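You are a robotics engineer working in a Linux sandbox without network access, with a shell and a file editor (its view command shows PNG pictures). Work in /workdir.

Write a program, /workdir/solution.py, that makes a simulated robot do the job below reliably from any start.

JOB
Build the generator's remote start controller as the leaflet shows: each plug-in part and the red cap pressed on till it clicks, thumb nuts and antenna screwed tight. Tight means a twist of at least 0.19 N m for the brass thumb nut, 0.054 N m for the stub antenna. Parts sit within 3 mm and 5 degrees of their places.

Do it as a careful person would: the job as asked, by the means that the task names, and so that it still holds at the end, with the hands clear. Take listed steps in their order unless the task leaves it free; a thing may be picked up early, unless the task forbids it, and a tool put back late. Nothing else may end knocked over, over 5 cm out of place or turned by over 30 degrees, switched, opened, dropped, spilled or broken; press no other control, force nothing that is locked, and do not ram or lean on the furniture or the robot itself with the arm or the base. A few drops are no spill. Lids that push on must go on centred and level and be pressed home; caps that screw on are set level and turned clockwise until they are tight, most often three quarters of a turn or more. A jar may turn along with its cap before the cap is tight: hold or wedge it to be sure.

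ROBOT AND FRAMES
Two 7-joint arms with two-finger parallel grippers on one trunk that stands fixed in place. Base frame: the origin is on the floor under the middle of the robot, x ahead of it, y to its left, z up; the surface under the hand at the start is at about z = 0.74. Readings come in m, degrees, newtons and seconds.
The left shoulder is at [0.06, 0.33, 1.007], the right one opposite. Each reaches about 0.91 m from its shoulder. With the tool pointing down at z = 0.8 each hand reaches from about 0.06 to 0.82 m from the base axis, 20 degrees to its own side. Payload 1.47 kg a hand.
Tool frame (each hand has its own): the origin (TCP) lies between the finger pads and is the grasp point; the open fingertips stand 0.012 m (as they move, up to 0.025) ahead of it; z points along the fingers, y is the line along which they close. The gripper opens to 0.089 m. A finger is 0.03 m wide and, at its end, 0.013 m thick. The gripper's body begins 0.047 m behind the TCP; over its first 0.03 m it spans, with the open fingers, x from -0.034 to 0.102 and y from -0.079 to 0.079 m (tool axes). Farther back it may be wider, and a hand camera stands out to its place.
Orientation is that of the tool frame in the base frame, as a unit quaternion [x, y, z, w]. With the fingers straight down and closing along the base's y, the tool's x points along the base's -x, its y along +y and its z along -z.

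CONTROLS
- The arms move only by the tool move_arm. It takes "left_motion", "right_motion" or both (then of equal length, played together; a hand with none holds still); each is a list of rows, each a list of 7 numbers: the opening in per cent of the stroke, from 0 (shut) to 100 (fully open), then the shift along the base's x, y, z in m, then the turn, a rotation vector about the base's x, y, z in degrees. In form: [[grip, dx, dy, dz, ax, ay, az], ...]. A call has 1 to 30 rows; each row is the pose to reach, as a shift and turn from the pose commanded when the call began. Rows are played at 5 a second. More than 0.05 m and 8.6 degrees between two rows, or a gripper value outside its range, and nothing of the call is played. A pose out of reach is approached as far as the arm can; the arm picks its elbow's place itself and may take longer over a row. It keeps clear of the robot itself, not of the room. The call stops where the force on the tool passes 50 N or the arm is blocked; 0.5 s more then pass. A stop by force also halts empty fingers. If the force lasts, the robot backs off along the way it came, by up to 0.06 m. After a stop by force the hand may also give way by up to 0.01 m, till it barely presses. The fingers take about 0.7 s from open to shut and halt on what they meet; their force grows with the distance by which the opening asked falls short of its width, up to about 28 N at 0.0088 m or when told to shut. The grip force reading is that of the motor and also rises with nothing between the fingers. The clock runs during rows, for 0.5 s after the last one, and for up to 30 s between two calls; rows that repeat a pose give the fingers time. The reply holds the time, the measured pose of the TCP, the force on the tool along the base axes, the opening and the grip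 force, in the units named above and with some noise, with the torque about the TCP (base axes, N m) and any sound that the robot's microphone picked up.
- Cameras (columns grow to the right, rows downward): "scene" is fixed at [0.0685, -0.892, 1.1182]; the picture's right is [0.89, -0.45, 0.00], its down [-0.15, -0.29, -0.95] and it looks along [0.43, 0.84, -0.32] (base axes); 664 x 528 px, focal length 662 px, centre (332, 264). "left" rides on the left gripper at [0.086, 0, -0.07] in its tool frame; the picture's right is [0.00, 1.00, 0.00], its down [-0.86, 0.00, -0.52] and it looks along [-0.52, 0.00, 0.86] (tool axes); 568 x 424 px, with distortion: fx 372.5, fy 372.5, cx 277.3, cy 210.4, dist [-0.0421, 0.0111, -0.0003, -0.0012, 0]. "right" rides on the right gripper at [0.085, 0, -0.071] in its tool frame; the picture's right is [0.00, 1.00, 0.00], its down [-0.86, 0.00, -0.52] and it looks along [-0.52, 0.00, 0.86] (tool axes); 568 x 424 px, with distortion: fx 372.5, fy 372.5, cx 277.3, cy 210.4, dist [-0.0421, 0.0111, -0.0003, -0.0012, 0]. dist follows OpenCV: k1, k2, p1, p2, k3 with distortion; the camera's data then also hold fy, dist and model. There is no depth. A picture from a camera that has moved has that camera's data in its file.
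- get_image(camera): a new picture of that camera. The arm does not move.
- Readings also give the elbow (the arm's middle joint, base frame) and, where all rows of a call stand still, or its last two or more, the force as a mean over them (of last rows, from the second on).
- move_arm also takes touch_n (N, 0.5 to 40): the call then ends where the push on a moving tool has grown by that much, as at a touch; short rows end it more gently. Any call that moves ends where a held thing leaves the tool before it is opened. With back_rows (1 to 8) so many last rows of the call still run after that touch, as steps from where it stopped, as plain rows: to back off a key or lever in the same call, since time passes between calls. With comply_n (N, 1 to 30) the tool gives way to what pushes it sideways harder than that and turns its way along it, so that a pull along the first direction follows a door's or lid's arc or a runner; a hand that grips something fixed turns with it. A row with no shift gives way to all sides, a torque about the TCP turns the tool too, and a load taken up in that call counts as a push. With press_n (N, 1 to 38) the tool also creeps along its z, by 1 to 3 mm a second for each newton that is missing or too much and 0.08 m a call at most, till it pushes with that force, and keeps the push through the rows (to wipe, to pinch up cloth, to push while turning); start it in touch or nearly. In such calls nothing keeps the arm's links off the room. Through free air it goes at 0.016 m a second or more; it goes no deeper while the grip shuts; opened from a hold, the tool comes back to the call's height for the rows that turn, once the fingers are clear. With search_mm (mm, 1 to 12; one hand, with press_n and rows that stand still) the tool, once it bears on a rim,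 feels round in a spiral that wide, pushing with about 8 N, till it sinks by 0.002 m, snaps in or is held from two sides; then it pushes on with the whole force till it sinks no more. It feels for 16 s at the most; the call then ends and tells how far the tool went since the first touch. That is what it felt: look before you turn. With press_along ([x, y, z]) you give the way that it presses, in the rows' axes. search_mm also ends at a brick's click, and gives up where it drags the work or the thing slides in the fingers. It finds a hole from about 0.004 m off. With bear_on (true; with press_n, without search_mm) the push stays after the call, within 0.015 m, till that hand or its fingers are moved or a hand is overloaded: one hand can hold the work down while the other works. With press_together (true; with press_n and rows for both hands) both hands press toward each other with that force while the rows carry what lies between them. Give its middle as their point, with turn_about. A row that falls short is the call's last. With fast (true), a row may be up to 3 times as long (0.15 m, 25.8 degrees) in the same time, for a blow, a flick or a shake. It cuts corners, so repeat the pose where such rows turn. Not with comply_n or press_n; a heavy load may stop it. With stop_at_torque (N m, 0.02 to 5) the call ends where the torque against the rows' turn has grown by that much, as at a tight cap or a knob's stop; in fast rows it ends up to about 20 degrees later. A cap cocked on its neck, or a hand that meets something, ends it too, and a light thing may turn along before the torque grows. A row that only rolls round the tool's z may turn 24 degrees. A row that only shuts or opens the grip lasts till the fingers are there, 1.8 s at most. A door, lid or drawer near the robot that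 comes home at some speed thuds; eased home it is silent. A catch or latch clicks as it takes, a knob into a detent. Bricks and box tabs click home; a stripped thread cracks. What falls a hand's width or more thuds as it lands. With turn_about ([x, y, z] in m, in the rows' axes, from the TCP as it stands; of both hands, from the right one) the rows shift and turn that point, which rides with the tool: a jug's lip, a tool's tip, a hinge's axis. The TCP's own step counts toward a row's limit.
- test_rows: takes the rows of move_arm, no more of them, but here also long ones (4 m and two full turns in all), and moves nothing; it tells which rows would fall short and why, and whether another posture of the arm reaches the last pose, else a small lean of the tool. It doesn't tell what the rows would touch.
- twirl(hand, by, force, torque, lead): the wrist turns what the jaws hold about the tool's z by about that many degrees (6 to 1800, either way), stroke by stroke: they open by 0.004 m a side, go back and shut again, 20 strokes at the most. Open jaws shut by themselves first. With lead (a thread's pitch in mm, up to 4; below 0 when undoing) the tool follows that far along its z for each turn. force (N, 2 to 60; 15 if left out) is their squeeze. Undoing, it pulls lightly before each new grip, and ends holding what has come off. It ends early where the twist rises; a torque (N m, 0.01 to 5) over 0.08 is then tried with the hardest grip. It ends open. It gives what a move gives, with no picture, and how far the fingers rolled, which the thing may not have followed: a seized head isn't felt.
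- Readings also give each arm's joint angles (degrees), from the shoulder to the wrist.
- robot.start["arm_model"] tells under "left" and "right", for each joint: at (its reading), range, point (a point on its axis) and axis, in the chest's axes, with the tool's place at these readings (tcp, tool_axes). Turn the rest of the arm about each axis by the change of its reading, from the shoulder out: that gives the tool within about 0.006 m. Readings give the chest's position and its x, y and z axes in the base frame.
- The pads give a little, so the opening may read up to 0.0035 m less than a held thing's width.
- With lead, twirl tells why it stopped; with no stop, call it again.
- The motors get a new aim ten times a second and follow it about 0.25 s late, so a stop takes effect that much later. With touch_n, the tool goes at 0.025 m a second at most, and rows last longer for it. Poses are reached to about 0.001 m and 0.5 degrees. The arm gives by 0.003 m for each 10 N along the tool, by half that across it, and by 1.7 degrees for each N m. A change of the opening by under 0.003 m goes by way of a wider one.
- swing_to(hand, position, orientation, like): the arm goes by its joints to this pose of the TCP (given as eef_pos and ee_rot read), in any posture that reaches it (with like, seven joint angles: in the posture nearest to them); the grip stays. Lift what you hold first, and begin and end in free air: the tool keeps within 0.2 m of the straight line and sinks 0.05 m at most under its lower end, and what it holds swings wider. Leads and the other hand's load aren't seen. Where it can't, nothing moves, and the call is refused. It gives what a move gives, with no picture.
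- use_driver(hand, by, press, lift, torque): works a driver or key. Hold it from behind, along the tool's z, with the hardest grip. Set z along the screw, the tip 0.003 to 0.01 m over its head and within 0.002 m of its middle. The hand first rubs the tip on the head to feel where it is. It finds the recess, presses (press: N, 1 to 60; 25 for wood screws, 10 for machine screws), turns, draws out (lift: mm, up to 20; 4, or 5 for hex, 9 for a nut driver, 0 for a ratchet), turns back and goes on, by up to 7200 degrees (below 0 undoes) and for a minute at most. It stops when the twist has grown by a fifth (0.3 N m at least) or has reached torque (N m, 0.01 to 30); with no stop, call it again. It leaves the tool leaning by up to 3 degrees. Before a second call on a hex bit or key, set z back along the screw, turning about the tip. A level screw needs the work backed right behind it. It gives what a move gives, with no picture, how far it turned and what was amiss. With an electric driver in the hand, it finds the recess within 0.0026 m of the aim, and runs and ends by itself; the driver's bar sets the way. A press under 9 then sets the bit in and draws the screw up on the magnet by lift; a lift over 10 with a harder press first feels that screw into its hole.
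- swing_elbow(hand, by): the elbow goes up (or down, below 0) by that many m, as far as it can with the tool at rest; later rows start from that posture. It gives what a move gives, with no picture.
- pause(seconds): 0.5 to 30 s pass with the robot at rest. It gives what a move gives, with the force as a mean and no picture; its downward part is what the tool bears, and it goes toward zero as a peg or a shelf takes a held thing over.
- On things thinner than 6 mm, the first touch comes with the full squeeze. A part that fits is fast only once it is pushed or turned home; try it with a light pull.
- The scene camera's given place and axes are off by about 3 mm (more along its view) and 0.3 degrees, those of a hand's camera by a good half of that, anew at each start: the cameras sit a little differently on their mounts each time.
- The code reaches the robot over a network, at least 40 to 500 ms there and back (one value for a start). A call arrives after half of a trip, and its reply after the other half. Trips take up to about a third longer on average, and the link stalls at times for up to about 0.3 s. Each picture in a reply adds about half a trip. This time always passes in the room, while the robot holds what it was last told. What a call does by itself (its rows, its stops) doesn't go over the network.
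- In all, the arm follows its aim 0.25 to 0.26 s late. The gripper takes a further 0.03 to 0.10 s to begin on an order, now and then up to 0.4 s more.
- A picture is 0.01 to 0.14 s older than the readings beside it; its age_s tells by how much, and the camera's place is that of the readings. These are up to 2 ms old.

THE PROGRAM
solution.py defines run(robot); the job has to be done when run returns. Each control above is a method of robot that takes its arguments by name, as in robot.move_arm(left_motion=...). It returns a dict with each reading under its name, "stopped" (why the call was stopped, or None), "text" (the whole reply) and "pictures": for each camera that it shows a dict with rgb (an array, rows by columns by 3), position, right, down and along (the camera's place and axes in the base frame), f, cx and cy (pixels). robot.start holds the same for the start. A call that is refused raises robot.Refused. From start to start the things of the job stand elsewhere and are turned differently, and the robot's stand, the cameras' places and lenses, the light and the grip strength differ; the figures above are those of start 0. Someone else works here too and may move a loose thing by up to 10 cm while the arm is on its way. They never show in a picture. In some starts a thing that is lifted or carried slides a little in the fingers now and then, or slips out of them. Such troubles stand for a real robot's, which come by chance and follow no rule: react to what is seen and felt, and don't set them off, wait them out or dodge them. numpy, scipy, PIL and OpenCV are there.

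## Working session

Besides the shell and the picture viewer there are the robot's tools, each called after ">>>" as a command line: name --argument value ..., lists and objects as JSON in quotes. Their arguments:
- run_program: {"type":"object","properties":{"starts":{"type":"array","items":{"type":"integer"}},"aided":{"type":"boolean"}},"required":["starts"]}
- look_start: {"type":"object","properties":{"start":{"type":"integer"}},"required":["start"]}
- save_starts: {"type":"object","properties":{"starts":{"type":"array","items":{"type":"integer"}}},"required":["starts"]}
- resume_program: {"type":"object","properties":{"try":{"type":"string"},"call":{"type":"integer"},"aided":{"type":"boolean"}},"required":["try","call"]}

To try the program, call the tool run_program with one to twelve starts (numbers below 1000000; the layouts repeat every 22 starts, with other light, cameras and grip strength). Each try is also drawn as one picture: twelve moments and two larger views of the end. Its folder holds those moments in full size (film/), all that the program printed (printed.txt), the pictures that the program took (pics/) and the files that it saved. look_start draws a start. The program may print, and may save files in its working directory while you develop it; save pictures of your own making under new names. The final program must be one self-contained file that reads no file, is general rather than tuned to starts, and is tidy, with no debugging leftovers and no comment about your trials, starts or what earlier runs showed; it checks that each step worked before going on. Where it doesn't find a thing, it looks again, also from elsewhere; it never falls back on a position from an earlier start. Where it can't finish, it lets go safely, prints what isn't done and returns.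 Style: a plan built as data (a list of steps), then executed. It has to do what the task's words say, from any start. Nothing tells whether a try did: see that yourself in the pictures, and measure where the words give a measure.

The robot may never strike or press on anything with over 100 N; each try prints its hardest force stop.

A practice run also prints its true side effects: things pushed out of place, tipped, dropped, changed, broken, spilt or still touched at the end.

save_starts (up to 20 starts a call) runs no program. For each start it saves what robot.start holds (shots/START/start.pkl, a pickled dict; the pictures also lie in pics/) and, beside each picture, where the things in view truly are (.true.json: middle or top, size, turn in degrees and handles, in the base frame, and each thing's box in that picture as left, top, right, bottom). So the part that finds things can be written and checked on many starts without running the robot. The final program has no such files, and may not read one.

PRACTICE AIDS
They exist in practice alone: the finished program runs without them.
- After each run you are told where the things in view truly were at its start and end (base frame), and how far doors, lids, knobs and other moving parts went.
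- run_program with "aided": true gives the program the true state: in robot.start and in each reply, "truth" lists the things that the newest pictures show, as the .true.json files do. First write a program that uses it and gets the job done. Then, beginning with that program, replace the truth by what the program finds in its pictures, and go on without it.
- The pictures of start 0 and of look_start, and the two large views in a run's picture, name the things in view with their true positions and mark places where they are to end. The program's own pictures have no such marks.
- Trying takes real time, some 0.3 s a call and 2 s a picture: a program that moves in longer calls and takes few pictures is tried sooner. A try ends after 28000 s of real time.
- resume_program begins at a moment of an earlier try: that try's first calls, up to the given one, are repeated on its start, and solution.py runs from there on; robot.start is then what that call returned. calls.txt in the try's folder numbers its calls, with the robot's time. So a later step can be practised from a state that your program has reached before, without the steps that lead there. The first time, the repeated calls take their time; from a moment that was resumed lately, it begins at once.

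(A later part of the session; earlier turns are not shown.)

```bash
cd /workdir; cat src/n_job.py x_dev.py x_all.py
```

```text
# ---------------------------------------------------------------- the job

# The ways in which things go on: the method that puts one on its seat, and the method that makes sure of it there.
SET_ON, PLUG_IN, SCREW_ON = ('lower_on', 'check_place'), ('press_in', 'click_home'), ('thread_on', 'screw_tight')

# tight (N m): the twist that it has to withstand; final (N m): the twist that it is then given; pitch and length (mm) of
# the thread; tips (mm): how far above the seat the fingertips turn it
Thread = collections.namedtuple('Thread', 'tight final pitch length tips')
NUT_THREAD, ANTENNA_THREAD = Thread(0.2, 0.27, 1.0, 7, 5), Thread(0.06, 0.085, 0.7, 2.2, 55)

# host and seat (mm): where the thing goes; entry (mm): how far above its seat it first meets the host;
# lean (degrees): how far the tool may lean on it
Step = collections.namedtuple('Step', 'way kind host seat entry lean thread', defaults=(0, None))

PLAN = [
    Step(SET_ON, BOARD, BASE, (0, 0, POST_TOP), 19),
    *[Step(SCREW_ON, NUT, BASE, (a * BOARD_STUD, 0, POST_TOP + BOARD_TOP), 17, thread=NUT_THREAD) for a in SIDES],
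    *[Step(PLUG_IN, FUSES[colour], BOARD, (x, 0, SOCKET_TOP), 11.2, 55) for colour, x in FUSE_X.items()],
    *[Step(PLUG_IN, BLOCKS[colour], BOARD, (x, FRONT_Y, SOCKET_TOP), 8, 15) for colour, x in BLOCK_X.items()],
    *[Step(PLUG_IN, MODULES[colour], BOARD, (x, FRONT_Y, SOCKET_TOP), 7.2, 15) for colour, x in MODULE_X.items()],
    *[Step(PLUG_IN, RELAY, BOARD, (x, RELAY_Y, SOCKET_TOP), 8, 15) for x in RELAY_X],
    Step(SET_ON, COVER, BASE, (0, 0, PLATE_TOP), 21, 35),
    *[Step(SCREW_ON, NUT, BASE, (a * EAR_STUD, 0, PLATE_TOP + EAR_TOP), 17, thread=NUT_THREAD) for a in SIDES],
    Step(PLUG_IN, CAP, COVER, (*CAP_STEM, 75), 10, 10),
    Step(SCREW_ON, ANTENNA, COVER, (*ANTENNA_STUD, 72.8), 11, thread=ANTENNA_THREAD),
]


class Job(Hands):
    """Carries out the steps of the plan."""
    TRIES = 10
    ROLL = 23  # degrees that the wrist rolls in one row
    HOME = 2.5 * MM  # how near its seat a thing counts as on it

    def seat(self, step):
        return self.the(step.host).T @ shift(*np.multiply(step.seat, MM))

    def goals(self, step):
        """The poses in which the thing may be let go."""
        return shift(z=MM * (step.thread.length if step.thread else 2 * step.kind.large)) @ self.seat(step) @ step.kind.symmetries

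    def choose(self, kind):
        """The loose thing of a kind that is the easiest to take; it is looked for if none is known."""
        for stops in (self.SWEEP, self.SECOND_SWEEP, None):
            things = [thing for thing in self.things if thing.kind is kind and not thing.fitted]
            if things:
                return min(things, key=lambda thing: tilt_of(thing.T) / 100 + distance(thing.T, self.the(BASE).T))
            if stops:
                self.search_everywhere(stops)
        raise Trouble(f'no {kind.name} was found')

    def in_the_way(self, step):
        """The loose parts that lie where a step needs room; those of its own kind last."""
        seat = self.seat(step)
        things = [thing for thing in self.neighbours(Thing(step.kind, seat), 0.02) if thing.centre[2] > seat[2, 3] - 0.03]
        return sorted(things, key=lambda thing: thing.kind is step.kind)

    def fetch(self, step):
        """Clears the seat and takes the thing, after laying it better if need be; returns the grip."""
        for _ in range(8):
            blockers = self.in_the_way(step)
            thing = blockers[0] if blockers else self.choose(step.kind)
            self.inspect(thing)
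            if thing.kind is step.kind and len(blockers) < 2:
                grip = self.plan_direct(thing, step)
                if grip:
                    self.take(thing, grip)
                    return grip
                if thing.kind.large:
                    raise Trouble(f'the {thing.name} is out of reach')
                self.set_aside(thing, self.goals(step), step.lean)
            elif blockers:
                self.set_aside(thing)
        raise Trouble(f'the {step.kind.name} could not be laid so as to be gripped')

    def plan_direct(self, thing, step):
        if any(self.lies_on(other, thing) for other in self.neighbours(thing, 3 * MM)) and not thing.kind.large:
            return None
        grip = direct_grip(self.arms, self.terrain(thing), thing, self.goals(step), step.lean)
        return grip if grip and grip.firmness > FIRM else None

    def aim(self, step, grip):
        """Brings the load just over its seat, measuring it on the way; returns the pose that it is to take."""
        arm = grip.arm
        goal = self.seat(step) @ pose((inv(self.seat(step)) @ grip.goal)[:3, :3])
        clear = 0.065 if step.kind is COVER else max(step.entry * MM + 0.012, 0.025)
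        self.bring(arm, goal, clear + 0.012)
        for _ in range(3):
            aimed = shift(z=clear) @ goal
            arm.move(aimed @ inv(arm.hold), speed=0.08, rest=1)
            self.measure_hold(arm)
            if distance(arm.load.T, aimed) < 2.5 * MM and angle_between(arm.load.T, aimed) < 4:
                break
        arm.settle(shift(z=step.entry * MM + 0.003) @ goal @ inv(arm.hold), speed=0.06, touch_n=8 if step.kind is COVER else None)
        return goal

    def height(self, arm, goal):
        """How far the load is above a pose."""
        self.check_load(arm)
        return arm.load.T[2, 3] - goal[2, 3]

    def start(self, step, grip, depth, force):
        """Lowers the load into or over what takes it, feeling about if need be, till it is within `depth` of its seat."""
        arm, arm.clicked = grip.arm, False
        for _ in range(3):
            goal = self.aim(step, grip)
            arm.move(shift(z=-0.003) @ goal @ inv(arm.hold), speed=0.015, touch_n=3.5)
            if self.height(arm, goal) > depth and not arm.clicked:
                arm.press(force, (0, 0), search_mm=4)
            if step.kind.large and self.height(arm, goal) > depth:
                arm.press(force, 1.5 * np.sin(np.linspace(0, 2 * math.pi, 20)))
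            if self.height(arm, goal) <= depth or arm.clicked:
                return SimpleNamespace(thing=arm.load, arm=arm, goal=goal, width=arm.gap, turned=0, doubtful=False)
            self.withdraw(arm)
        raise Trouble(f'the {step.kind.name} did not find its seat')

    def find_rise(self, placed):
        """How far a part stands above its seat, seen from two sides."""
        thing = placed.thing
        rise = self.rise(thing, placed.goal, self.close_views(placed.arm, thing))
        if rise is None:
            raise Lost(thing)
        thing.T = shift(z=rise) @ placed.goal
        return rise

    def lower_on(self, step, grip):
        """Lowers the board or the cover over its studs."""
        placed = self.start(step, grip, 4.5 * MM, 10)
        self.release(grip.arm, 3 * MM)
        return placed

    def check_place(self, step, placed):
        """Makes sure that the board or the cover lies in its place."""
        thing = placed.thing
        thing.T = placed.goal
        self.inspect(thing)
        if distance(thing.T, placed.goal) > self.HOME or angle_between(thing.T, placed.goal) > 2:
            raise Misplaced(f'the {thing.name} is not in its place')

    def press_in(self, step, grip):
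        """Presses a part into its socket."""
        arm, placed = grip.arm, self.start(step, grip, step.entry * MM - self.HOME, 10)
        for force in (15, 22):
            if not arm.clicked:
                arm.press(force)
        self.check_load(arm)
        self.release(arm, 2 * MM)
        return placed

    def click_home(self, step, placed):
        """Makes sure that a part has clicked home; if not, pushes it with the shut fingers."""
        if not placed.arm.clicked:
            self.find_rise(placed)
            self.push(placed.arm, placed.thing)
        if not placed.arm.clicked and self.find_rise(placed) > MM:
            raise (Misplaced if placed.doubtful else Trouble)(f'the {step.kind.name} did not click')
        placed.thing.T = placed.goal

    def push(self, arm, thing):
        """Presses on the top of a part with the shut fingers."""
        top = apply(thing.T, thing.shape.high * Z)
        tools = np.array([pose(thing.T[:3, :3] @ tool_axes(heading(yaw), 0), top + fingertip(0) * Z) for yaw in range(0, 360, 90)])
        room = self.terrain(thing).room(apply(shift(z=-0.01) @ tools, fingers_shape(0).outside), 3, FINE)
        tool = tools[np.argmax(arm.ease(self.terrain(), tools) + room / MM - angle_between(tools, arm.tool) / 360)]
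        arm.set_opening(0)
        self.approach(arm, shift(z=0.035) @ tool, tool)
        arm.move(shift(z=-0.004) @ tool, speed=0.02, touch_n=4)
        for force in (20, 35):
            arm.press(force)
            if arm.clicked:
                break
        self.withdraw(arm)
        arm.set_opening(0.05)

    def thread_on(self, step, grip):
        """Sets a nut or the antenna on its stud; the antenna is given two turns to stand by itself."""
        arm, thread = grip.arm, step.thread
        placed = self.start(step, grip, thread.length * MM + self.HOME, 8)
        if step.kind is ANTENNA:
            placed.turned, _ = arm.twirl(720, thread.final, lead=thread.pitch)
        self.release(arm, 2.5 * MM)
        placed.thing.T = shift(z=thread.length * MM) @ placed.goal
        return placed

    def screw_tight(self, step, placed):
        """Turns a nut or the antenna down its stud till it is tight; looks at it if that comes too soon or not at all."""
        arm, thing, thread = placed.arm, placed.thing, step.thread
        if placed.doubtful and self.find_rise(placed) > thread.length * MM + 2 * self.HOME:
            raise Misplaced(f'the {thing.name} is not on its thread')
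        tool, span = self.longest_roll(placed, thread.tips * MM)
        arm.set_opening(placed.width + 5 * MM)
        self.approach(arm, shift(z=self.HOVER) @ tool, tool)
        try:
            arm.settle(shift(z=thing.shape.high[2] + (thread.length + 4 - thread.tips) * MM) @ tool)
            if not arm.feel_to(tool):
                raise Trouble(f'the fingers met something on their way down to the {thing.name}')
            tight = self.run_down(placed, thread, tool, span)
        finally:
            arm.set_opening(placed.width + 5 * MM)
            self.withdraw(arm)
        if not tight or placed.turned < 0.6 * 360 * thread.length / thread.pitch and self.find_rise(placed) > self.HOME:
            raise Trouble(f'the {thing.name} did not get tight on its seat')
        thing.T = placed.goal

    def longest_roll(self, placed, tips):
        """The longest clockwise roll around a part that the open fingers have room for: the tool's first pose, and the degrees."""
        arm, terrain, width = placed.arm, self.terrain(placed.thing), round(placed.width / MM)
        first = pose(tool_axes(Y, 0), placed.goal[:3, 3] + (fingertip(placed.width) + tips) * Z)
        yaws = np.arange(160, -161, -2) - arm.kinematics.inverse(first[None])[0][0, 6]
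        tools = nudge(first, spins(yaws))
        free = terrain.room(apply(tools, finger_sweep(width, 2)), 3, FINE) > 0.9 * MM
        free &= terrain.room(apply(tools, palm_outline(width)), 1, (3,)) > 2.9 * MM
        spans = np.array([2 * np.argmin(np.r_[free[k:k + 70], False]) - 2 for k in range(len(free))])
        best = np.argmax(spans - angle_between(tools, arm.tool) / 60)
        if spans[best] < 14:
            raise Trouble(f'there is no room to turn the {placed.thing.name}')
        span = min(spans[best], self.ROLL * round(spans[best] / self.ROLL))
        return nudge(tools[best], spins((span - spans[best]) / 2)), span

    def run_down(self, placed, thread, tool, span):
        """Turns a part in strokes of `span` degrees from the tool's pose; tells whether it got tight."""
        arm, expected = placed.arm, 360 * thread.length / thread.pitch
        arm.set_opening(placed.width - 5 * MM)
        if arm.gap < placed.width - 3.5 * MM:
            raise Trouble(f'the {placed.thing.name} is not between the fingers')
        if span > 100:
            return any(self.twist(placed, thread, tool, 720, lead=thread.pitch) for _ in range(4 + round(expected / 720)))
        rolls = np.linspace(0, -span, 1 + math.ceil(span / self.ROLL))
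        angles = np.r_[rolls, rolls[-1], rolls[::-1]]
        openings = placed.width + np.where(np.arange(len(angles)) <= len(rolls), -4 * MM, 4.5 * MM)
        repeats, due = 30 // len(angles), True
        for _ in range(round((expected + 1500) / span / repeats)):
            if due and self.twist(placed, thread, tool, min(span, 42)):
                return True
            arm.opening = openings[-1]
            arm.move(tool)
            arm.play(spins(np.tile(angles, repeats)), np.tile(openings, repeats), stop_at_torque=0.1)
            placed.turned += span * repeats / (2 if arm.stopped else 1)
            due = arm.stopped or placed.turned > expected + 360
        return False

    def twist(self, placed, thread, tool, degrees, **options):
        """Turns a part; tells whether it withstands the twist that counts as tight, and if so gives it the final one."""
        for _ in range(4):
            rolled, withstood = self.twirl_from(placed, tool, degrees, thread.tight, **options)
            if not withstood:
                return False
            if rolled <= 6:
                for _ in range(2):
                    self.twirl_from(placed, tool, min(degrees, 36), thread.final, **options)
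                return True
        return False

    def twirl_from(self, placed, tool, degrees, torque, **options):
        """Turns a part from the tool's pose, which is centred on it meanwhile."""
        arm = placed.arm
        arm.set_opening(placed.width + 4.5 * MM)
        arm.move(tool)
        rolled, withstood = arm.twirl(degrees, torque, **options)
        closing = arm.tool[:3, 1]
        tool[:3, 3] += closing * (closing @ (arm.tool[:3, 3] - tool[:3, 3]))
        placed.turned += rolled
        return rolled, withstood

    def recover(self, trouble):
        """Gets the hands empty and clear after some trouble, and looks for what has gone missing."""
        lost = trouble.thing if isinstance(trouble, Lost) else None
        again = lost and self.was_given_up(lost)
        if lost:
            self.things.remove(lost)
            self.given_up.append(lost)
        for arm in self.arms:
            if arm.tool[2, 3] < self.table + 0.2:
                self.withdraw(arm)
            if arm.load:
                self.check_load(arm)
                self.put_down(arm, arm.source)
        if lost and not again:
            self.search_around(np.r_[lost.centre[:2], self.table])

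    def finish(self):
        """Leaves the hands empty and clear."""
        try:
            self.recover(None)
            for arm in self.arms:
                self.park(arm)
        except Trouble as trouble:
            print(f'The arms are not parked: {trouble}')

    def carry_out(self, step):
        """Does one step, and tries again after any trouble."""
        put, secure = (getattr(self, name) for name in step.way)
        trouble = placed = None
        for arm in self.arms:
            arm.tried = []
        for _ in range(self.TRIES):
            try:
                if trouble:
                    self.recover(trouble)
                placed = placed or put(step, self.fetch(step))
                secure(step, placed)
                placed.thing.fitted = True
                return
            except Trouble as next_trouble:
                trouble, placed = next_trouble, None if isinstance(next_trouble, Misplaced) else placed
                if placed:
                    placed.doubtful = True
                print(f'{step.kind.name}: {trouble}')
        raise trouble


def run(robot):
    job, left = Job(robot), list(PLAN)
    try:
        job.survey()
        while left:
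            job.carry_out(left[0])
            left.pop(0)
    except Trouble as trouble:
        print(f'Stopped: {trouble}. Not done: ' + ', '.join(step.kind.name for step in left))
    job.finish()

# ======================= development harness
import time,json,os,pickle,traceback
cv2.setNumThreads(1)
LOG=open('log.txt','w')
T0=time.time()
def log(*a):
    print(*a,file=LOG,flush=True)
np.set_printoptions(precision=4,suppress=True,linewidth=200)
START=int(os.getcwd().split('start')[-1].split('_')[0]) if 'start' in os.getcwd() else 0
KINDS={k.name:k for k in [BOARD,COVER,RELAY,NUT,CAP,ANTENNA,*FUSES.values(),*BLOCKS.values(),*MODULES.values()]}
class Spy:
    """logs every call"""
    def __init__(s,robot):
        s.robot=robot; s.Refused=robot.Refused; s.start=robot.start; s.n=0; s.truths=[]; s.truth=robot.start.get('truth'); s.pics=[]; s.last=robot.start
    def __getattr__(s,name):
        f=getattr(s.robot,name)
        def g(**kw):
            s.n+=1
            h=kw.get('hand') or kw.get('camera') or ('left' if 'left_motion' in kw else 'right')
            if h=='scene': h='right'
            try: r=f(**kw)
            except s.Refused as e:
                log(s.n,name,'REFUSED',e); raise
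            if name!='get_image': s.last=r
            extra=[l for l in r['text'].split('\n') if l.strip() and not l.startswith(('left_','right_','chest','time_s','left j','right j'))]
            opts={k:(np.round(v,3).tolist() if not isinstance(v,(str,bool)) else v) for k,v in kw.items() if 'motion' not in k and k not in('hand','camera','position','orientation','like')}
            rows=kw.get(h+'_motion')
            if rows: opts['n']=len(rows); opts['to']=[round(rows[-1][0])]+np.round(np.array(rows[-1][1:])*[1e3,1e3,1e3,1,1,1],1).tolist()
            if name=='get_image':
                log(s.n,'pic',h[0])
                s.pics.append((s.n,h,s.last[h+'_finger_gap']))
                if r.get('truth') is not None: s.truth=r['truth']; s.truths.append((s.n,r['truth']))
            else:
                log(s.n,name[:5],h[0],r['time_s'],opts or '','p',(np.array(r[h+'_eef_pos'])*1e3).round(1).tolist(),'F',list(r[h+'_contact_force']),'T',list(r[h+'_torque']),'g',round(r[h+'_finger_gap']*1e3,1),r[h+'_grasp_force'],*[e.replace('the commanded pose now lies on the row\'s line, as far along as the tool got','').replace('the force on the tool changed by as much as was asked','TOUCH') for e in extra])
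            return r
        return g
def saved_truth():
    th={}
    for c in ['scene','left','right']:
        for t in json.load(open(f'/workdir/shots/{START%22}/pics/000_{c}.true.json'))['things']: th[(t['name'],tuple(t['centre']))]=t
    return list(th.values())
def rough_world(st):
    """things from the saved truth, upright guesses"""
    for t in saved_truth():
        k=KINDS[t['name']]
        R=rot(Z,t['yaw'])@rot(Y,t['tilt'])
        st.things.append(Thing(k,pose(R,t['centre'])@shift(*-k.shape.middle)))
    cover=[t for t in st.things if t.kind is COVER][0]
    c=cover.centre
    base=Thing(BASE,pose(rot(Z,-90),(c[0]-0.235,c[1],0.74)))
    st.things+=[base,Thing(LEAFLET,pose(rot(Z,-90),(c[0]+0.10,c[1],0.74))),Thing(TRAY,base.T@shift(0.32,0.01))]
    return base
BYNAME={k.name:k for k in [BASE,TRAY,PEG_BOARD,LEAFLET,BOARD,COVER,*PARTS]}
def mm(T): return (step_between(np.eye(4),T)*np.r_[[1000]*3,[57.3]*3]).round(2).tolist()
def save(S,spy,tag):
    st=dict(n=spy.n,table=S.table,things=[(t.name,t.T,t.fitted) for t in S.things],start=spy.first,
            arms=[(a.camera.fix,a.camera.balance,a.camera.room,a.mount,a.opening,S.things.index(a.load) if a.load else None,a.hold) for a in S.arms])
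    pickle.dump(st,open(f'/workdir/states/{START}_{tag}.pkl','wb')); log('SAVED',tag,'call',spy.n)
def restore(robot,tag,cls):
    st=pickle.load(open(f'/workdir/states/{START}_{tag}.pkl','rb'))
    spy=Spy(robot); now=spy.start; spy.start=spy.first=st['start']; S=cls(spy); spy.n=st['n']
    S.table=st['table']; S.things=[]
    for n,T,f in st['things']: S.things.append(Thing(BYNAME[n],T)); S.things[-1].fitted=S.things[-1].sure=f
    r=robot.pause(seconds=0.5); spy.n+=1; spy.last=r
    for a,(fix,bal,room,mount,op,load,hold) in zip(S.arms,st['arms']):
        a.camera.fix,a.camera.balance,a.camera.room,a.mount,a.opening,a.hold=fix,bal,room,mount,op,hold
        a.camera.materials=material_densities(bal); a.load=None if load is None else S.things[load]; a.read(r)
    return spy,S
def known_world(robot,cls):
    spy=Spy(robot); spy.first=robot.start; S=cls(spy); C=pickle.load(open('/workdir/cal.pkl','rb'))[START]
    S.table=0.74
    S.things=[Thing(BYNAME[n],T) for n,T in C['things']+pickle.load(open('/workdir/parts.pkl','rb'))[START]]
    for a in S.arms:
        a.camera.fix,a.camera.balance=C[a.name][1:]
        learn_colours(a.camera,[View(robot.start['pictures'][a.name],a.camera)])
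    return spy,S
def seat(kind,k=0):
    if kind is RELAY: return shift(RELAY_X[k]*MM,RELAY_Y*MM,SOCKET_TOP*MM)
    for D,Xs,y in ((FUSES,FUSE_X,0),(BLOCKS,BLOCK_X,FRONT_Y),(MODULES,MODULE_X,FRONT_Y)):
        for c,kk in D.items():
            if kk is kind: return shift(Xs[c]*MM,y*MM,SOCKET_TOP*MM)
def shot(view,things,tag,scale=2):
    im=cv2.resize(view.rgb[...,::-1],None,fx=scale,fy=scale,interpolation=cv2.INTER_CUBIC)
    for k,t in enumerate(things):
        s,T=t.shape,t.T
        seen=s.edges_seen(apply(inv(T),view.eye)); P=s.edges.points[seen]; d=s.edges.spans[seen]*0.25
        ok=view.shows(apply(T,P))
        a=(view.project(apply(T,P-d))+0.5)*scale-0.5; b=(view.project(apply(T,P+d))+0.5)*scale-0.5
        for p,q in zip(a[ok],b[ok]): cv2.line(im,tuple((p*16).astype(int)),tuple((q*16).astype(int)),(255,255,0) if k==0 else (255,0,255),1,cv2.LINE_AA,4)
    c=((view.project(things[0].centre)+0.5)*scale).astype(int); h=150 if not things[0].kind.large else 2000
    cv2.imwrite(f'o_{tag}.jpg',im[max(c[1]-h,0):max(c[1]+h,10),max(c[0]-h,0):max(c[0]+h,10)][::-1,::-1] if 0<c[0]<1100 and 0<c[1]<840 else im)
def vs_truth(spy,thing):
    c=[t for t in spy.truth or () if t['name']==thing.name]
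    if not c: return ''
    t=min(c,key=lambda t:np.linalg.norm(t['centre']-thing.centre))
    return f"TRUTH d {((thing.centre-t['centre'])*1e3).round(1).tolist()} tilt {tilt_of(thing.T):.0f}/{t['tilt']} yaw {yaw_of(thing.T):.0f}/{t['yaw']:.0f}"
def pack(v,S):
    return dict(png=cv2.imencode('.png',v.rgb)[1],stated=v.stated,f=v.f,centre=v.centre,dist=v.dist,cam=int(v.camera is S.right.camera),gripper=[(s.__dict__,T) for s,T in v.gripper.placed])
class Dev(Job):
    """the job with logs and overlays"""
    def n(s): return s.left.robot.n
    def vs(s,thing): return vs_truth(s.left.robot,thing)
    def inspect(s,thing):
        T=thing.T; t0=time.process_time()
        try: Job.inspect(s,thing)
        finally:
            sup=s.support(thing,thing.T,thing.views) if thing.kind.large else assess(thing.shape,thing.T,[Evidence(v,s.lying(thing)) for v in thing.views]).support
            log('INSPECT',thing.name,'at',(thing.centre*1e3).round().tolist(),'tilt',round(float(tilt_of(thing.T)),1),'moved',round(float(distance(T,thing.T))*1e3,1),'support',round(float(sup),2),'cpu',round(time.process_time()-t0),s.vs(thing))
            for k,v in enumerate(thing.views): shot(v,[thing],f'{s.n():03d}_insp{k}')
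            s.dump('insp',thing,T,thing.views)
    def take(s,thing,grip):
        log('TAKE',thing.name,grip.arm.name,'tilt',round(180-float(tilt_of(grip.start@grip.pose))),round(180-float(tilt_of(grip.goal@grip.pose))),'firm',round(grip.firmness,2),'slack',grip.slack,'width',grip.width,'goal',mm(grip.goal)[:3],round(float(tilt_of(grip.goal))))
        Job.take(s,thing,grip)
    def still_there(s,thing,view):
        ok=Job.still_there(s,thing,view)
        if not ok: s.dump('there',thing,thing.T,[view]); shot(view,[thing],f'{s.n():03d}_there')
        if not thing.kind.large:
            f=assess(thing.shape,thing.T,[Evidence(view,s.lying(thing))]); log('THERE',ok,round(float(f.area)),round(float(f.odds),1),round(float(f.support),2),s.vs(thing))
        else: log('THERE',ok,round(s.support(thing,thing.T,[view]),2),s.vs(thing))
        return ok
    def rise(s,thing,seat,views):
        r=Job.rise(s,thing,seat,views); t=Thing(thing.kind,shift(z=r or 0)@seat)
        f=assess(t.shape,t.T,[Evidence(view,s.lying(thing)) for view in views]); log('RISE',r if r is None else round(r*1e3,1),len(views),round(float(f.area)),round(float(f.odds),1),round(float(f.support),2),s.vs(t))
        shot(views[0],[t],f'{s.n():03d}_rise'); s.dump('rise',thing,seat,views); return r
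    def dump(s,tag,thing,T,views,**more):
        pickle.dump(dict(name=thing.name,T=T,views=[pack(v,s) for v in views],things=[(t.name,t.T,t.fitted) for t in s.lying(thing)],truth=s.left.robot.truth,
            cams=[(a.camera.fix,a.camera.balance) for a in s.arms],**more),open(f'd_{s.n():04d}_{tag}.pkl','wb'))
    def longest_roll(s,placed,tips):
        r=Job.longest_roll(s,placed,tips); log('ROLL',round(yaw_of(r[0])),r[1]); return r
    def twist(s,*a,**k):
        r=Job.twist(s,*a,**k); log('TWIST',r); return r
    def push(s,arm,thing):
        log('PUSH'); Job.push(s,arm,thing)
    def measure_hold(s,arm):
        h=arm.hold; pic=arm.picture; views=[]
        arm.picture=lambda:(views.append(pic()),views[-1])[1]
        try: Job.measure_hold(s,arm)
        finally: del arm.picture
        t=arm.load; s.dump('hold',t,arm.tool@h,views,tool=arm.tool,source=arm.source); f=assess(t.shape,t.T,[Evidence(views[0],s.lying(),True)])
        log('HOLD',(step_between(h@shift(*t.shape.middle),arm.hold@shift(*t.shape.middle))*np.r_[[1000]*3,[57.3]*3]).round(1).tolist(),round(float(f.area)),round(float(f.odds),1),round(float(f.support),2),s.vs(t)); shot(views[0],[t],f'{s.n():03d}_hold')
    def height(s,arm,goal):
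        h=Job.height(s,arm,goal); log('HEIGHT',round(h*1e3,1),'off',((arm.load.T[:2,3]-goal[:2,3])*1e3).round(1)); return h
    def release(s,arm,slack):
        log('RELEASE',arm.load.name,mm(arm.tool@arm.hold)); Job.release(s,arm,slack)
    def recover(s,trouble):
        log('RECOVER',trouble); Job.recover(s,trouble)
def do_steps(S,spy,steps):
    for k in steps:
        step=PLAN[k]; log('=== STEP',k,step.kind.name,'cpu',round(time.process_time()))
        try: S.carry_out(step)
        except Trouble as e: log('GAVE UP',e); print('GAVE UP',k,e); S.recover(None)
        save(S,spy,f's{k}')
    S.finish()
def guarded(f):
    def run(robot):
        try: f(robot)
        except Exception: log(traceback.format_exc()); print(traceback.format_exc()[-600:])
    return run
@guarded
def run(robot):
    spy=Spy(robot); spy.first=robot.start; S=Dev(spy); S.TRIES=7; bad=[]
    S.survey(); log('SURVEYED',spy.last['time_s'],'cpu',round(time.process_time()),'missing',[k.name for k in S.missing()]); save(S,spy,'s-1')
    for t in S.things: log('THING',t.name,(t.centre*1e3).round().tolist(),round(float(tilt_of(t.T))))
    for k,step in enumerate(PLAN):
        if k not in json.load(open('/workdir/steps.json')).get(str(START),range(20)): continue
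        log('=== STEP',k,step.kind.name,'cpu',round(time.process_time()))
        try: S.carry_out(step); save(S,spy,f's{k}')
        except Trouble as e:
            log('GAVE UP',e); bad.append(k)
            try: S.recover(None)
            except Trouble as e: log('RECOVER FAILED',e)
            if k in (0,15) or len(bad)>3: break
    print('ALL DONE' if not bad else f'GAVE UP {bad}')
    S.finish()
```

```bash
cd /workdir; cat src/l_eyes.py src/e_kinds.py src/f_terrain.py src/g_kin.py
```

```text
# ---------------------------------------------------------------- finding things

class Misplaced(Trouble):
    """A thing has to be taken up again."""


class Lost(Misplaced):
    """A thing is not where it was taken to be."""

    def __init__(self, thing):
        super().__init__(f'the {thing.name} is not where it was')
        self.thing = thing


class Eyes(Station):
    """Finds the things on the table and keeps track of them."""
    # points to look at (ahead of the base's middle, and to the arm's side), distances, elevations, and azimuths toward the other side
    SWEEP = [((-0.04, 0.2), 0.34, 62, 0), ((0.19, 0.2), 0.34, 60, 0), ((0.19, 0.42), 0.34, 60, 0), ((-0.04, 0.42), 0.34, 62, 0),
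             ((0.0, 0.36), 0.34, 58, 90), ((0.2, 0.3), 0.33, 55, 70), ((0.16, 0.0), 0.28, 60, 60)]
    SECOND_SWEEP = [((-0.08, 0.1), 0.27, 70, 60), ((-0.05, 0.3), 0.27, 70, -50), ((-0.03, 0.52), 0.3, 65, -50), ((0.25, 0.5), 0.3, 60, -30),
                    ((0.3, 0.3), 0.3, 55, 10), ((0.13, 0.28), 0.27, 75, -40), ((0.28, 0.12), 0.28, 55, 30), ((0.08, 0.08), 0.26, 75, 0)]
    AROUND_BASE = [((0, 0), 0.26, 50, 0), ((0, 0), 0.25, 48, 90), ((0, 0), 0.26, 65, 165), ((0, 0), 0.27, 62, -50)]

    def the(self, kind):
        return next((thing for thing in self.things if thing.kind is kind), None)

    def missing(self):
        """The kinds of the things that have yet to be found."""
        known = collections.Counter(thing.kind for thing in self.things)
        return [kind for kind in (BOARD, COVER, *PARTS) for _ in range(kind.count - known[kind])]

    def nearest_arm(self, point):
        return self.left if point[1] > 0 else self.right

    def on_table(self, points, inset=0.0):
        """Whether points lie over the part of the table that is in front of the leaflet or beside it."""
        x, y, _ = np.moveaxis(apply(inv(self.the(BASE).T), points), -1, 0)
        inside = (np.abs(x) < 0.6 - inset) & (y > inset - 0.155) & (y < 0.5 - inset)
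        if self.the(LEAFLET):
            x, y, _ = np.moveaxis(apply(inv(self.the(LEAFLET).T), points), -1, 0)
            inside &= (y < -inset) | (np.abs(x) > 0.21 + inset)
        return inside

    def sweep(self, arm, stops):
        base = self.the(BASE).centre
        views = [self.look_at(arm, base + (ahead, aside * arm.side, 0), reach, elevation, -azimuth * arm.side)
                 for (ahead, aside), reach, elevation, azimuth in stops]
        return [view for view in views if view]

    def find_base(self):
        views = [arm.first_view for arm in self.arms]
        for arm, x, y in ((self.right, 0.47, -0.03), (self.left, 0.47, 0.15), (self.right, 0.47, -0.2), (self.left, 0.6, 0.0)):
            views += filter(None, [self.look_at(arm, np.array([x, y, self.table]), 0.42, 68, 0)])
            for camera in (self.left.camera, self.right.camera):
                learn_colours(camera, [view for view in views if view.camera is camera])
            T, support = locate_large(BASE, [Evidence(view) for view in views], self.table, GRID[..., 0] > 0)
            if support > 0.33:
                self.things.append(Thing(BASE, T))
                return views
        raise Trouble('the base was not found')

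    def find_large(self, kinds, views):
        evidence = [Evidence(view, self.lying()) for view in views]
        for kind in kinds:
            free = self.on_table(GRID) & (self.terrain().height(GRID, 5) < self.table + 2 * MM)
            T, support = locate_large(kind, evidence, self.table, free)
            if support > 0.25:
                self.things.append(Thing(kind, T))

    def find_missing(self, views, searched):
        """Looks in the pictures for the things that have yet to be found."""
        self.find_large([kind for kind in self.missing() if kind.large], views)
        for dark in (False, True):
            wanted = [kind for kind in self.missing() if not kind.large and (kind.key == 'black') == dark]
            if wanted:
                self.things += find_parts(wanted, views, self.table, self.lying(), searched & self.on_table(GRID))

    def survey(self):
        """Finds the base, corrects the cameras by it, and finds everything else."""
        views = self.find_base()
        base = self.the(BASE)
        for arm in (self.right, self.left):
            wide, close = self.sweep(arm, self.SWEEP), self.sweep(arm, self.AROUND_BASE)
            base.T = calibrate(base.shape, base.T, close)
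            balance_colours(arm.camera, base, close)
            views += wide
            base.views += close
            learn_colours(arm.camera, [view for view in views + close if view.camera is arm.camera])
        self.find_large((BOARD, COVER, LEAFLET, TRAY, PEG_BOARD), views)
        self.find_missing(views + base.views, True)
        if self.missing():
            self.search_everywhere(self.SECOND_SWEEP)

    def search_everywhere(self, stops):
        self.find_missing([view for arm in sorted(self.arms, key=lambda arm: -arm.tool[0, 3]) for view in self.sweep(arm, stops)], True)

    def search_around(self, point):
        """Looks for what is missing within a hand's length of a point."""
        arm, count = self.nearest_arm(point), len(self.missing())
        views = []
        for stops in ((0, -70), (50, -130)):
            views += filter(None, [self.look_at(arm, point, 0.31, 68, azimuth * arm.side) for azimuth in stops])
            self.find_missing(views, np.linalg.norm(GRID[..., :2] - point[:2], axis=2) < 0.16)
            if len(self.missing()) < count:
                return

    def around(self, thing):
        """What may hide a thing."""
        hull = hull_near(thing.centre, self.lying(thing), thing.shape.radius + 0.04)
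        held = [(solid, arm.tool @ arm.hold) for arm in self.arms if arm.load not in (None, thing) for solid in arm.load.shape.opaque]
        return Hull(hull.placed + held)

    def support(self, thing, T, views):
        """The share of a thing's edges that the pictures show at a pose."""
        found, total = edge_support(thing.shape, T, views, self.around(thing))
        return found / (total + 10)

    def refit_level(self, thing, views):
        """Measures the board or the cover afresh; tells what share of its edges the pictures show."""
        others = self.around(thing)
        poses = [fit_edges(thing.shape, shift(*3.5 * MM * offset) @ thing.T, views, (8, 6, 4, 3, 2, 2), others, LEVEL)
                 for offset in (0 * X, X, -X, Y, -Y)]
        supports = [self.support(thing, T, views) for T in poses]
        thing.T = poses[np.argmax(supports)]
        return max(supports)

    def close_views(self, arm, thing):
        """Pictures of a thing from close by, from the two sides on which it shows best."""
        reach = 0.175 + 0.7 * thing.shape.radius
        points = apply(thing.T, thing.shape.skin.points[::1 + len(thing.shape.skin.points) // 60])
        blocking = Hull([(solid, other.T) for other in self.lying(thing) for solid in other.shape.bulk
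                         if np.linalg.norm(other.centre - thing.centre) < other.shape.radius + 0.05])
        outward = math.degrees(math.atan2(*(thing.centre - arm.kinematics.shoulder)[1::-1]))
        stops = list(itertools.product((52, 68), outward + np.arange(-120, 121, 30)))
        poses = np.array([arm.looking(thing.centre, reach, *stop) for stop in stops])
        postures, reached = arm.kinematics.inverse(poses)
        costs = np.array([3 * blocking.hides(points, (T @ arm.mount)[:3, 3], -MM).mean() + elevation / 100 + abs(azimuth - outward) / 600
                          for T, (elevation, azimuth) in zip(poses, stops)])
        costs[~reached | (arm.room(self.terrain(), postures) < self.SWING_ROOM)] = np.inf
        views = []
        while len(views) < 2 and np.isfinite(costs.min()):
            best = costs.argmin()
            views += filter(None, [self.look_from(arm, poses[[best]])])
            costs += [max(0, 80 - abs(azimuth - stops[best][1])) / 60 for _, azimuth in stops]
            costs[best] = np.inf
        return views or list(filter(None, [self.look_at(arm, thing.centre, reach + 0.06, 45, outward)]))

    def neighbours(self, thing, reach):
        """The loose parts that come within a distance of a thing, the nearest first."""
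        points = apply(thing.T, thing.shape.outside[::4])
        gaps = {other: np.linalg.norm(apply(other.T, other.shape.outside[::4])[:, None, :2] - points[:, :2], axis=2).min()
                for other in self.lying(thing) if not (other.fitted or other.kind.large) and distance(other.T, thing.T) < 0.3}
        return sorted([other for other in gaps if gaps[other] < reach], key=gaps.get)

    def refit_part(self, thing, views):
        """Measures a part afresh, and makes sure of what it is; tells whether the pictures show it."""
        evidence = [Evidence(view, self.lying(thing)) for view in views]
        under = firm_ground(self.table, self.lying())
        alike = {other.kind: other for other in self.things if other.kind.key == thing.kind.key and not (other.sure or other.kind.large)}
        fits = {kind: locate_part(kind, apply(thing.T, thing.kind.key_point), evidence, under, self.around(thing))
                for kind in [thing.kind] + [kind for kind in alike if not (kind is thing.kind or thing.sure)]}
        kind = max(fits, key=lambda kind: fits[kind].merit * fits[kind].support)
        if not plausible(fits[kind]):
            return False
        if kind is not thing.kind:
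            alike[kind].become(thing.kind)
            thing.become(kind)
        thing.T, thing.sure = fits[kind].T, fits[kind].support > 0.45
        return True

    def inspect(self, thing):
        """Measures a thing from close by, along with the parts next to it."""
        views = thing.views = self.close_views(self.nearest_arm(thing.centre), thing)
        if thing.kind.large:
            if self.refit_level(thing, views) < 0.3:
                raise Lost(thing)
            return
        for other in self.neighbours(thing, 0.025):
            if not other.sure and all(view.shows(other.centre[None], None, 30)[0] for view in views):
                self.refit_part(other, views)
        if not self.refit_part(thing, views):
            raise Lost(thing)

    def was_given_up(self, thing):
        """Whether a thing of this kind has gone missing from this very place before."""
        return any(other.kind is thing.kind and np.linalg.norm(other.centre - thing.centre) < 4 * MM for other in self.given_up)

    def still_there(self, thing, view):
        """Whether a picture shows a thing where it was measured, as far as it can show it."""
        if self.was_given_up(thing):
            return True
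        if thing.kind.large:
            return self.support(thing, thing.T, [view]) > 0.25
        fit = assess(thing.shape, thing.T, [Evidence(view, self.lying(thing))])
        return fit.area < 120 or fit.odds > 2.5 or plausible(fit, 0.15)

    def rise(self, thing, seat, views):
        """How far some pictures show a part above its seat, or None if they do not show it there."""
        evidence, rises = [Evidence(view, self.lying(thing)) for view in views], np.arange(-1, 18, 0.5) * MM
        poses = np.array([shift(z=rise) @ seat for rise in rises])
        best = full_merit(evidence, thing.shape, poses, 2).argmax()
        return rises[best] if plausible(assess(thing.shape, poses[best], evidence)) else None

# ---------------------------------------------------------------- kinds of things

class Kind:
    """A kind of thing.

    key: the material it is spotted by; folds: in how many turns about z it looks the same; level: the height at
    which a large thing is sought; handle: the solid to hold it by, with the fingers above `floor`."""

    def __init__(self, name, shape, key, folds=1, count=1, level=0, handle=None, floor=-1e3):
        self.name, self.shape, self.key, self.count = name, shape, key, count
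        self.level, self.handle, self.floor = level * MM, handle, floor * MM
        self.large, self.round = shape.radius > 0.06, folds > 2
        self.symmetries = np.array([turn(Z, 360 * k / folds) for k in range(folds)])

    def key_point(self):
        """The middle of what shows of the key material."""
        skin = self.shape.skin
        weights = (skin.materials == self.key) * (np.maximum(skin.areas[:, 2], 0) if self.large else np.linalg.norm(skin.areas, axis=1))
        return weights @ skin.points / weights.sum()

    def handle_points(self):
        solids = self.shape.bulk if self.handle is None else [self.shape.solids[self.handle]]
        shape = Shape(solids, 4)
        return np.vstack([shape.corners, shape.edges.points[::2], shape.skin.points])

    def weight_point(self):
        return np.average([s.corners.mean(0) for s in self.shape.bulk], 0, [ConvexHull(s.corners).volume for s in self.shape.bulk])

    def footing(self, down):
        """How far inside its points of support it has its weight when it lies with `down` downward."""
        points = (self.shape.corners - self.weight_point) @ align(down, -Z).T
        feet = points[points[:, 2] < points[:, 2].min() + 0.1 * MM, :2]
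        return (feet @ np.array([heading(a)[:2] for a in range(0, 360, 5)]).T).max(0).min()

    def rests(self):
        """The orientations in which it stays put on a level surface, the upright one first."""
        downs = ConvexHull(self.shape.corners).equations[:, :3]
        footings, kept = [self.footing(down) for down in downs], []
        for down, footing in sorted(zip(downs, footings), key=lambda pair: -pair[1]):
            down = np.round(down) if np.abs(down).max() > 0.9997 else down
            down = np.array([np.hypot(*down[:2]), 0, down[2]]) if self.round else down
            if footing > 0.3 * MM and all((self.symmetries[:, :3, :3] @ known @ down).max() < 0.98 for known in kept):
                kept.append(down)
        return np.array([pose(align(down, -Z)) for down in sorted(kept, key=lambda down: down[2])])


BASE = Kind('base', base_shape(), 'grey', level=15)
TRAY = Kind('tray', tray_shape(), 'wood', level=18)
PEG_BOARD = Kind('peg board', peg_board_shape(), 'wood', level=16)
LEAFLET = Kind('leaflet', leaflet_shape(), 'paper')
BOARD = Kind('circuit board', board_shape(), 'pcb', level=9, handle=1, floor=SOCKET_TOP + 1.5)
COVER = Kind('clear cover', cover_shape(), 'yellow', handle=1, floor=COVER_TOP + 2)
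FUSES = {c: Kind(f'{c} blade fuse', fuse_shape(c), c, folds=2) for c in FUSE_X}
BLOCKS = {c: Kind(f'{c} terminal block', block_shape(c), c) for c in BLOCK_X}
MODULES = {c: Kind(f'{c} {use} module', module_shape(c), c) for c, use in (('blue', 'wireless'), ('red', 'timer'))}
RELAY = Kind('cube relay', relay_shape(), 'black', folds=2, count=4)
NUT = Kind('brass thumb nut', nut_shape(), 'brass', folds=24, count=4)
CAP = Kind('red mushroom cap', cap_shape(), 'red', folds=24)
ANTENNA = Kind('stub antenna', antenna_shape(), 'black', folds=24, handle=2, floor=30)
PARTS = [*FUSES.values(), *BLOCKS.values(), *MODULES.values(), RELAY, NUT, CAP, ANTENNA]

# ---------------------------------------------------------------- what stands on the table

class Thing:
    """A thing of some kind at a pose."""

    def __init__(self, kind, T):
        self.kind, self.name, self.shape, self.T = kind, kind.name, kind.shape, T
        self.fitted = self.sure = False
        self.moves = 0
        self.views = []
        self.raised = None

    @property
    def centre(self):
        return apply(self.T, self.shape.middle)

    def become(self, kind):
        """Turns out to be of another kind, in the same place."""
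        self.__init__(kind, self.T @ shift(*(self.shape.middle - kind.shape.middle)))

    def relief(self):
        """The thing's top over the terrain's grid: its first cell and the heights."""
        if self.raised is None or self.raised[0] is not self.T:
            corners = Terrain.cells(apply(self.T, self.shape.corners))
            first = corners.min(0)
            tops = np.zeros(corners.max(0) - first + 1)
            for solid in self.shape.bulk:
                cells = Terrain.cells(apply(self.T, solid.corners))
                (i0, j0), (i1, j1) = cells.min(0), cells.max(0) + 1
                x, y = Terrain.ORIGIN[0] + MM * np.arange(i0, i1)[:, None], Terrain.ORIGIN[1] + MM * np.arange(j0, j1)
                normals = solid.normals @ self.T[:3, :3].T
                top, bottom = np.inf, -np.inf
                for n, offset in zip(normals, solid.offsets + normals @ self.T[:3, 3]):
                    z = (offset + 0.3 * MM * np.hypot(n[0], n[1]) - n[0] * x - n[1] * y) / (n[2] if abs(n[2]) > 1e-6 else 1e-6)
                    top, bottom = (np.minimum(top, z), bottom) if n[2] >= -1e-6 else (top, np.maximum(bottom, z))
                part = tops[i0 - first[0]:i1 - first[0], j0 - first[1]:j1 - first[1]]
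                np.maximum(part, np.where(top >= bottom, top, 0), out=part)
            self.raised = self.T, first, np.round(tops / Terrain.UNIT).astype(np.int16)
        return self.raised[1:]


class Terrain:
    """The height of the table and the things on it, on a 1 mm grid, widened by several radii."""
    ORIGIN, SIZE, UNIT = np.array([0.0, -0.85]), np.array([1200, 1700]), 0.1 * MM
    RADII = (1, 2, 3, 5, 8, 14, 22)

    def __init__(self, table, things):
        self.table = table
        heights = np.full(self.SIZE, round(table / self.UNIT), np.int16)
        for thing in things:
            (i, j), tops = thing.relief()
            part = heights[i:i + tops.shape[0], j:j + tops.shape[1]]
            np.maximum(part, tops, out=part)
        self.layers = {0: heights}
        for radius in range(1, self.RADII[-1] + 1):
            heights = cv2.dilate(heights, cv2.getStructuringElement(cv2.MORPH_CROSS if radius % 2 else cv2.MORPH_RECT, (3, 3)))
            if radius in self.RADII:
                self.layers[radius] = heights

    @classmethod
    def cells(cls, points):
        return np.clip(((points[..., :2] - cls.ORIGIN) / MM + 0.5).astype(int), 0, cls.SIZE - 1)

    def height(self, points, radius=0):
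        cells = self.cells(points)
        return self.layers[radius][cells[..., 0], cells[..., 1]] * self.UNIT

    def room(self, points, steep=1.0, radii=(0, 5, 8, 14, 22)):
        """The clearance of each set of points (sets x points x 3). Room below them counts `steep` times."""
        cells = self.cells(points) @ (self.SIZE[1], 1)
        room = np.full(points.shape[:-2], -np.inf)
        for radius in radii:
            above = (points[..., 2] - self.layers[radius].ravel()[cells] * self.UNIT).min(-1)
            room = np.maximum(room, np.minimum(radius * MM, steep * above))
        return room
# ---------------------------------------------------------------- arm kinematics

class Kinematics:
    """One arm's forward and inverse kinematics, for many poses at once (joints in degrees)."""

    def __init__(self, model, chest):
        self.zero = np.array(model['at'], float)
        self.limits = np.array(model['range'], float)
        self.points = apply(chest, np.array(model['point'], float))
        self.axes = unit(np.array(model['axis'], float)) @ chest[:3, :3].T
        tool_axes = Rotation.from_matrix(np.array(model['tool_axes'], float).T).as_matrix()
        self.tool = chest @ pose(tool_axes, model['tcp'])
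        self.shoulder = self.points[0]
        self.cross = np.array([np.cross(np.eye(3), a) for a in self.axes])

    def forward(self, joints):
        """Tool poses, and the points and directions of the joints' axes."""
        angles = np.radians(joints - self.zero)
        T = np.tile(np.eye(4), (len(joints), 1, 1))
        points, axes = np.empty((2, len(joints), 7, 3))
        for i, K in enumerate(self.cross):
            points[:, i] = apply(T, self.points[i])
            axes[:, i] = T[:, :3, :3] @ self.axes[i]
            a = angles[:, i, None, None]
            link = np.tile(np.eye(4), (len(joints), 1, 1))
            link[:, :3, :3] += np.sin(a) * K + (1 - np.cos(a)) * (K @ K)
            link[:, :3, 3] = self.points[i] - link[:, :3, :3] @ self.points[i]
            T = T @ link
        return T @ self.tool, points, axes

    def seeds(self, targets):
        """Elbow-up postures that point the arm at the targets."""
        wrist = targets[:, :3, 3] - 0.25 * targets[:, :3, 2] - self.shoulder
        joints = np.tile([0.0, 30, 0, 100, 0, 50, 0], (len(targets), 1))
        joints[:, 0] = np.degrees(np.arctan2(wrist[:, 1], wrist[:, 0])) * np.sign(self.axes[0, 2])
        T, _, axes = self.forward(joints)
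        sine = np.einsum('ni,ni->n', np.cross(T[:, :3, 1], targets[:, :3, 1]), axes[:, 6])
        cosine = np.einsum('ni,ni->n', T[:, :3, 1], targets[:, :3, 1])
        joints[:, 6] = np.degrees(np.arctan2(sine, cosine))
        return joints

    def inverse(self, targets, start=None, rounds=40):
        """Postures for a stack of tool poses, and whether each pose is reached."""
        joints = self.seeds(targets) if start is None else np.array(np.broadcast_to(start, (len(targets), 7)), float)
        low, high = self.limits[:, 0] + 6, self.limits[:, 1] - 6
        low[3] = 36
        weight = np.array([1, 1, 0.5, 1, 1, 1, 1.0])
        for k in range(rounds):
            T, points, axes = self.forward(joints)
            spin = Rotation.from_matrix(targets[:, :3, :3] @ T[:, :3, :3].transpose(0, 2, 1)).as_rotvec()
            error = np.hstack([targets[:, :3, 3] - T[:, :3, 3], 0.25 * spin])
            J = np.concatenate([np.cross(axes, T[:, None, :3, 3] - points), 0.25 * axes], 2).transpose(0, 2, 1) * weight
            pull = np.zeros_like(joints)
            if start is None and k < rounds - 10:
                pull[:, 2] = 0.5 * np.radians(35 - joints[:, 2])
            error_left = error - np.einsum('nij,nj->ni', J, pull)
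            gram = J @ J.transpose(0, 2, 1) + 2e-4 * np.eye(6)
            step = (pull + np.einsum('nji,nj->ni', J, np.linalg.solve(gram, error_left[..., None])[..., 0])) * weight
            step *= np.minimum(1, 0.4 / np.maximum(np.abs(step).max(1, keepdims=True), 1e-9))
            joints += np.degrees(step)
            joints[:, :6] = np.clip(joints[:, :6], low[:6], high[:6])
        if start is None:
            joints[:, 6] = (joints[:, 6] + 180) % 360 - 180
        return joints, (np.linalg.norm(error, axis=1) < 1e-3) & (np.abs(joints[:, 6]) < high[6])
```

```bash
cd /workdir; for s in 146 147 148 149 150 151; do echo "#### $s"; grep -nE "^=== STEP|RECOVER|GAVE" runs/027_start$s/log.txt | awk -F: '{ $1=""; print }' | awk '/=== STEP/{step=$3; next} {print step": "$0}' | cut -c1-110 | uniq -c; done
```

```text
#### 146
      1 0:  RECOVER the brass thumb nut is not where it was
      1 5:  RECOVER the fingers did not close on the red blade fuse as they should
      1 11:  RECOVER the cube relay is not where it was
      1 16:  RECOVER the left arm did not get where it was sent
      1 16:  RECOVER the brass thumb nut is not where it was
      1 17:  RECOVER the brass thumb nut is not where it was
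      1 17:  RECOVER no brass thumb nut was found
      4 17:  RECOVER the brass thumb nut is not where it was
      1 17:  GAVE UP the brass thumb nut is not where it was
      1 17:  RECOVER None
      2 18:  RECOVER the red mushroom cap could not be laid so as to be gripped
      4 19:  RECOVER there is no clear way
      1 19:  RECOVER None
#### 147
      2 1:  RECOVER the brass thumb nut did not get tight on its seat
      1 3:  RECOVER the right arm did not get where it was sent
      1 3:  RECOVER the yellow blade fuse is not where it was
      6 6:  RECOVER the blue blade fuse could not be laid so as to be gripped
      1 6:  GAVE UP the blue blade fuse could not be laid so as to be gripped
      1 6:  RECOVER None
      1 9:  RECOVER the blue wireless module is not where it was
      1 19:  RECOVER None
#### 148
      2 0:  RECOVER the circuit board is not where it was
      1 1:  RECOVER the fingers met something on their way down to the brass thumb nut
      3 3:  RECOVER the fingers did not close on the yellow blade fuse as they should
      1 5:  RECOVER the left arm did not get where it was sent
      1 6:  RECOVER the right arm did not get where it was sent
      1 6:  RECOVER the blue blade fuse is not where it was
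      1 10:  RECOVER the left arm did not get where it was sent
      1 10:  RECOVER the red timer module is not where it was
      1 10:  RECOVER the left arm did not get where it was sent
      1 10:  RECOVER the red timer module is not where it was
      2 10:  RECOVER the red timer module could not be laid so as to be gripped
      1 19:  RECOVER None
#### 149
#### 150
      3 18:  RECOVER the red mushroom cap could not be laid so as to be gripped
      1 19:  RECOVER None
#### 151
      1 4:  RECOVER the green blade fuse is not where it was
      3 4:  RECOVER the fingers did not close on the green blade fuse as they should
      1 4:  RECOVER the left arm did not get where it was sent
      1 4:  RECOVER the green blade fuse is not where it was
      1 4:  GAVE UP no green blade fuse was found
      1 4:  RECOVER None
      1 8:  RECOVER the orange terminal block is not where it was
      1 19:  RECOVER None
```

```bash
cd /workdir; for s in 146 147 148 149 150 151; do echo "#### $s"; grep -B2 "RECOVER.*did not get where" runs/027_start$s/log.txt | grep -v RECOVER | cut -c1-330; done
```

```text
#### 146
959 move_ l 2256.9 {'touch_n': 15, 'n': 2, 'to': [0, 0.0, 0.0, 45.0, 0.0, 0.0, 0.0]} p [538.4, 339.3, 811.6] F [-0.1, -0.4, -0.5] T [-0.02, -0.02, -0.02] g 25.4 27.6
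960 swing l 2261.0  p [545.1, 99.0, 829.9] F [0.2, -0.1, 0.5] T [0.03, 0.01, 0.0] g 0.1 22.4 heard: thud stopped (left hand): the held thing left the tool; the commanded pose is now the measured one
#### 147
694 move_ r 2043.2 {'touch_n': 15, 'n': 2, 'to': [0, 0.0, 0.0, 45.0, 0.0, 0.0, 0.0]} p [782.4, -391.2, 813.4] F [0.2, -0.1, -0.4] T [0.0, -0.01, 0.02] g 37.3 24.9
695 swing r 2045.3  p [623.3, -375.4, 828.6] F [-0.2, 0.2, -0.5] T [0.02, -0.07, 0.0] g 0.1 13.6 stopped (right hand): the held thing left the tool; the commanded pose is now the measured one
#### 148
488 move_ l 1412.4 {'n': 6, 'to': [46, -25.4, -208.4, -66.6, 3.5, -5.5, -30.6]} p [500.6, -34.5, 892.6] F [-0.8, 0.3, 0.0] T [0.04, 0.0, -0.03] g 40.3 0.0
489 move_ l 1415.5 {'n': 7, 'to': [46, -144.0, -190.9, -89.9, -0.5, -4.5, -31.3]} p [377.7, -199.6, 815.6] F [0.1, 0.3, -1.1] T [-0.03, 0.03, -0.02] g 40.3 0.0 left hand out of reach, approached as far as the arm can: row 7 (row 7: the arm would meet the other arm; short by 0.036 m and 4.0 degrees)
--
567 move_ r 1594.3 {'touch_n': 15, 'n': 2, 'to': [0, 0.0, 0.0, 45.0, 0.0, 0.0, 0.0]} p [743.3, -313.5, 814.7] F [-0.5, 0.5, 0.4] T [-0.01, -0.02, 0.02] g 29.3 27.9
568 swing r 1600.3  p [493.3, -31.9, 882.9] F [0.6, -0.2, -0.2] T [0.0, -0.03, 0.03] g 0.0 19.9 stopped (right hand): the held thing left the tool; the commanded pose is now the measured one
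--
869 move_ l 2426.6 {'touch_n': 15, 'n': 2, 'to': [0, 0.0, 0.0, 45.0, 0.0, 0.0, 0.0]} p [517.6, 338.6, 813.7] F [1.2, 0.4, -0.1] T [0.04, -0.03, 0.02] g 25.8 28.3
870 swing l 2432.3  p [521.6, 341.6, 802.5] F [-0.7, -0.1, -0.7] T [0.01, 0.0, -0.04] g 0.1 22.7 stopped (left hand): the held thing left the tool; the commanded pose is now the measured one
--
951 move_ l 2703.7 {'touch_n': 15, 'n': 2, 'to': [0, 0.0, 0.0, 45.0, 0.0, 0.0, 0.0]} p [522.0, 341.0, 809.0] F [-0.1, 0.9, 1.2] T [0.0, 0.02, 0.02] g 44.4 27.8
952 swing l 2707.9  p [519.7, 340.1, 800.8] F [0.2, -0.1, 0.7] T [-0.03, 0.02, -0.02] g 0.0 23.1 stopped (left hand): the held thing left the tool; the commanded pose is now the measured one
#### 149
#### 150
#### 151
462 move_ l 1197.8 {'n': 1, 'to': [0, 0.0, 0.0, 30.0, 0.0, 0.0, 0.0]} p [417.4, -94.8, 841.2] F [0.1, 0.3, -0.8] T [0.01, 0.01, 0.0] g 0.0 18.7
463 swing l 1198.6  p [417.6, -95.2, 841.4] F [0.2, 0.2, -1.1] T [0.01, -0.01, 0.02] g 0.0 18.1 heard: thud stopped (left hand): the held thing left the tool; the commanded pose is now the measured one
```

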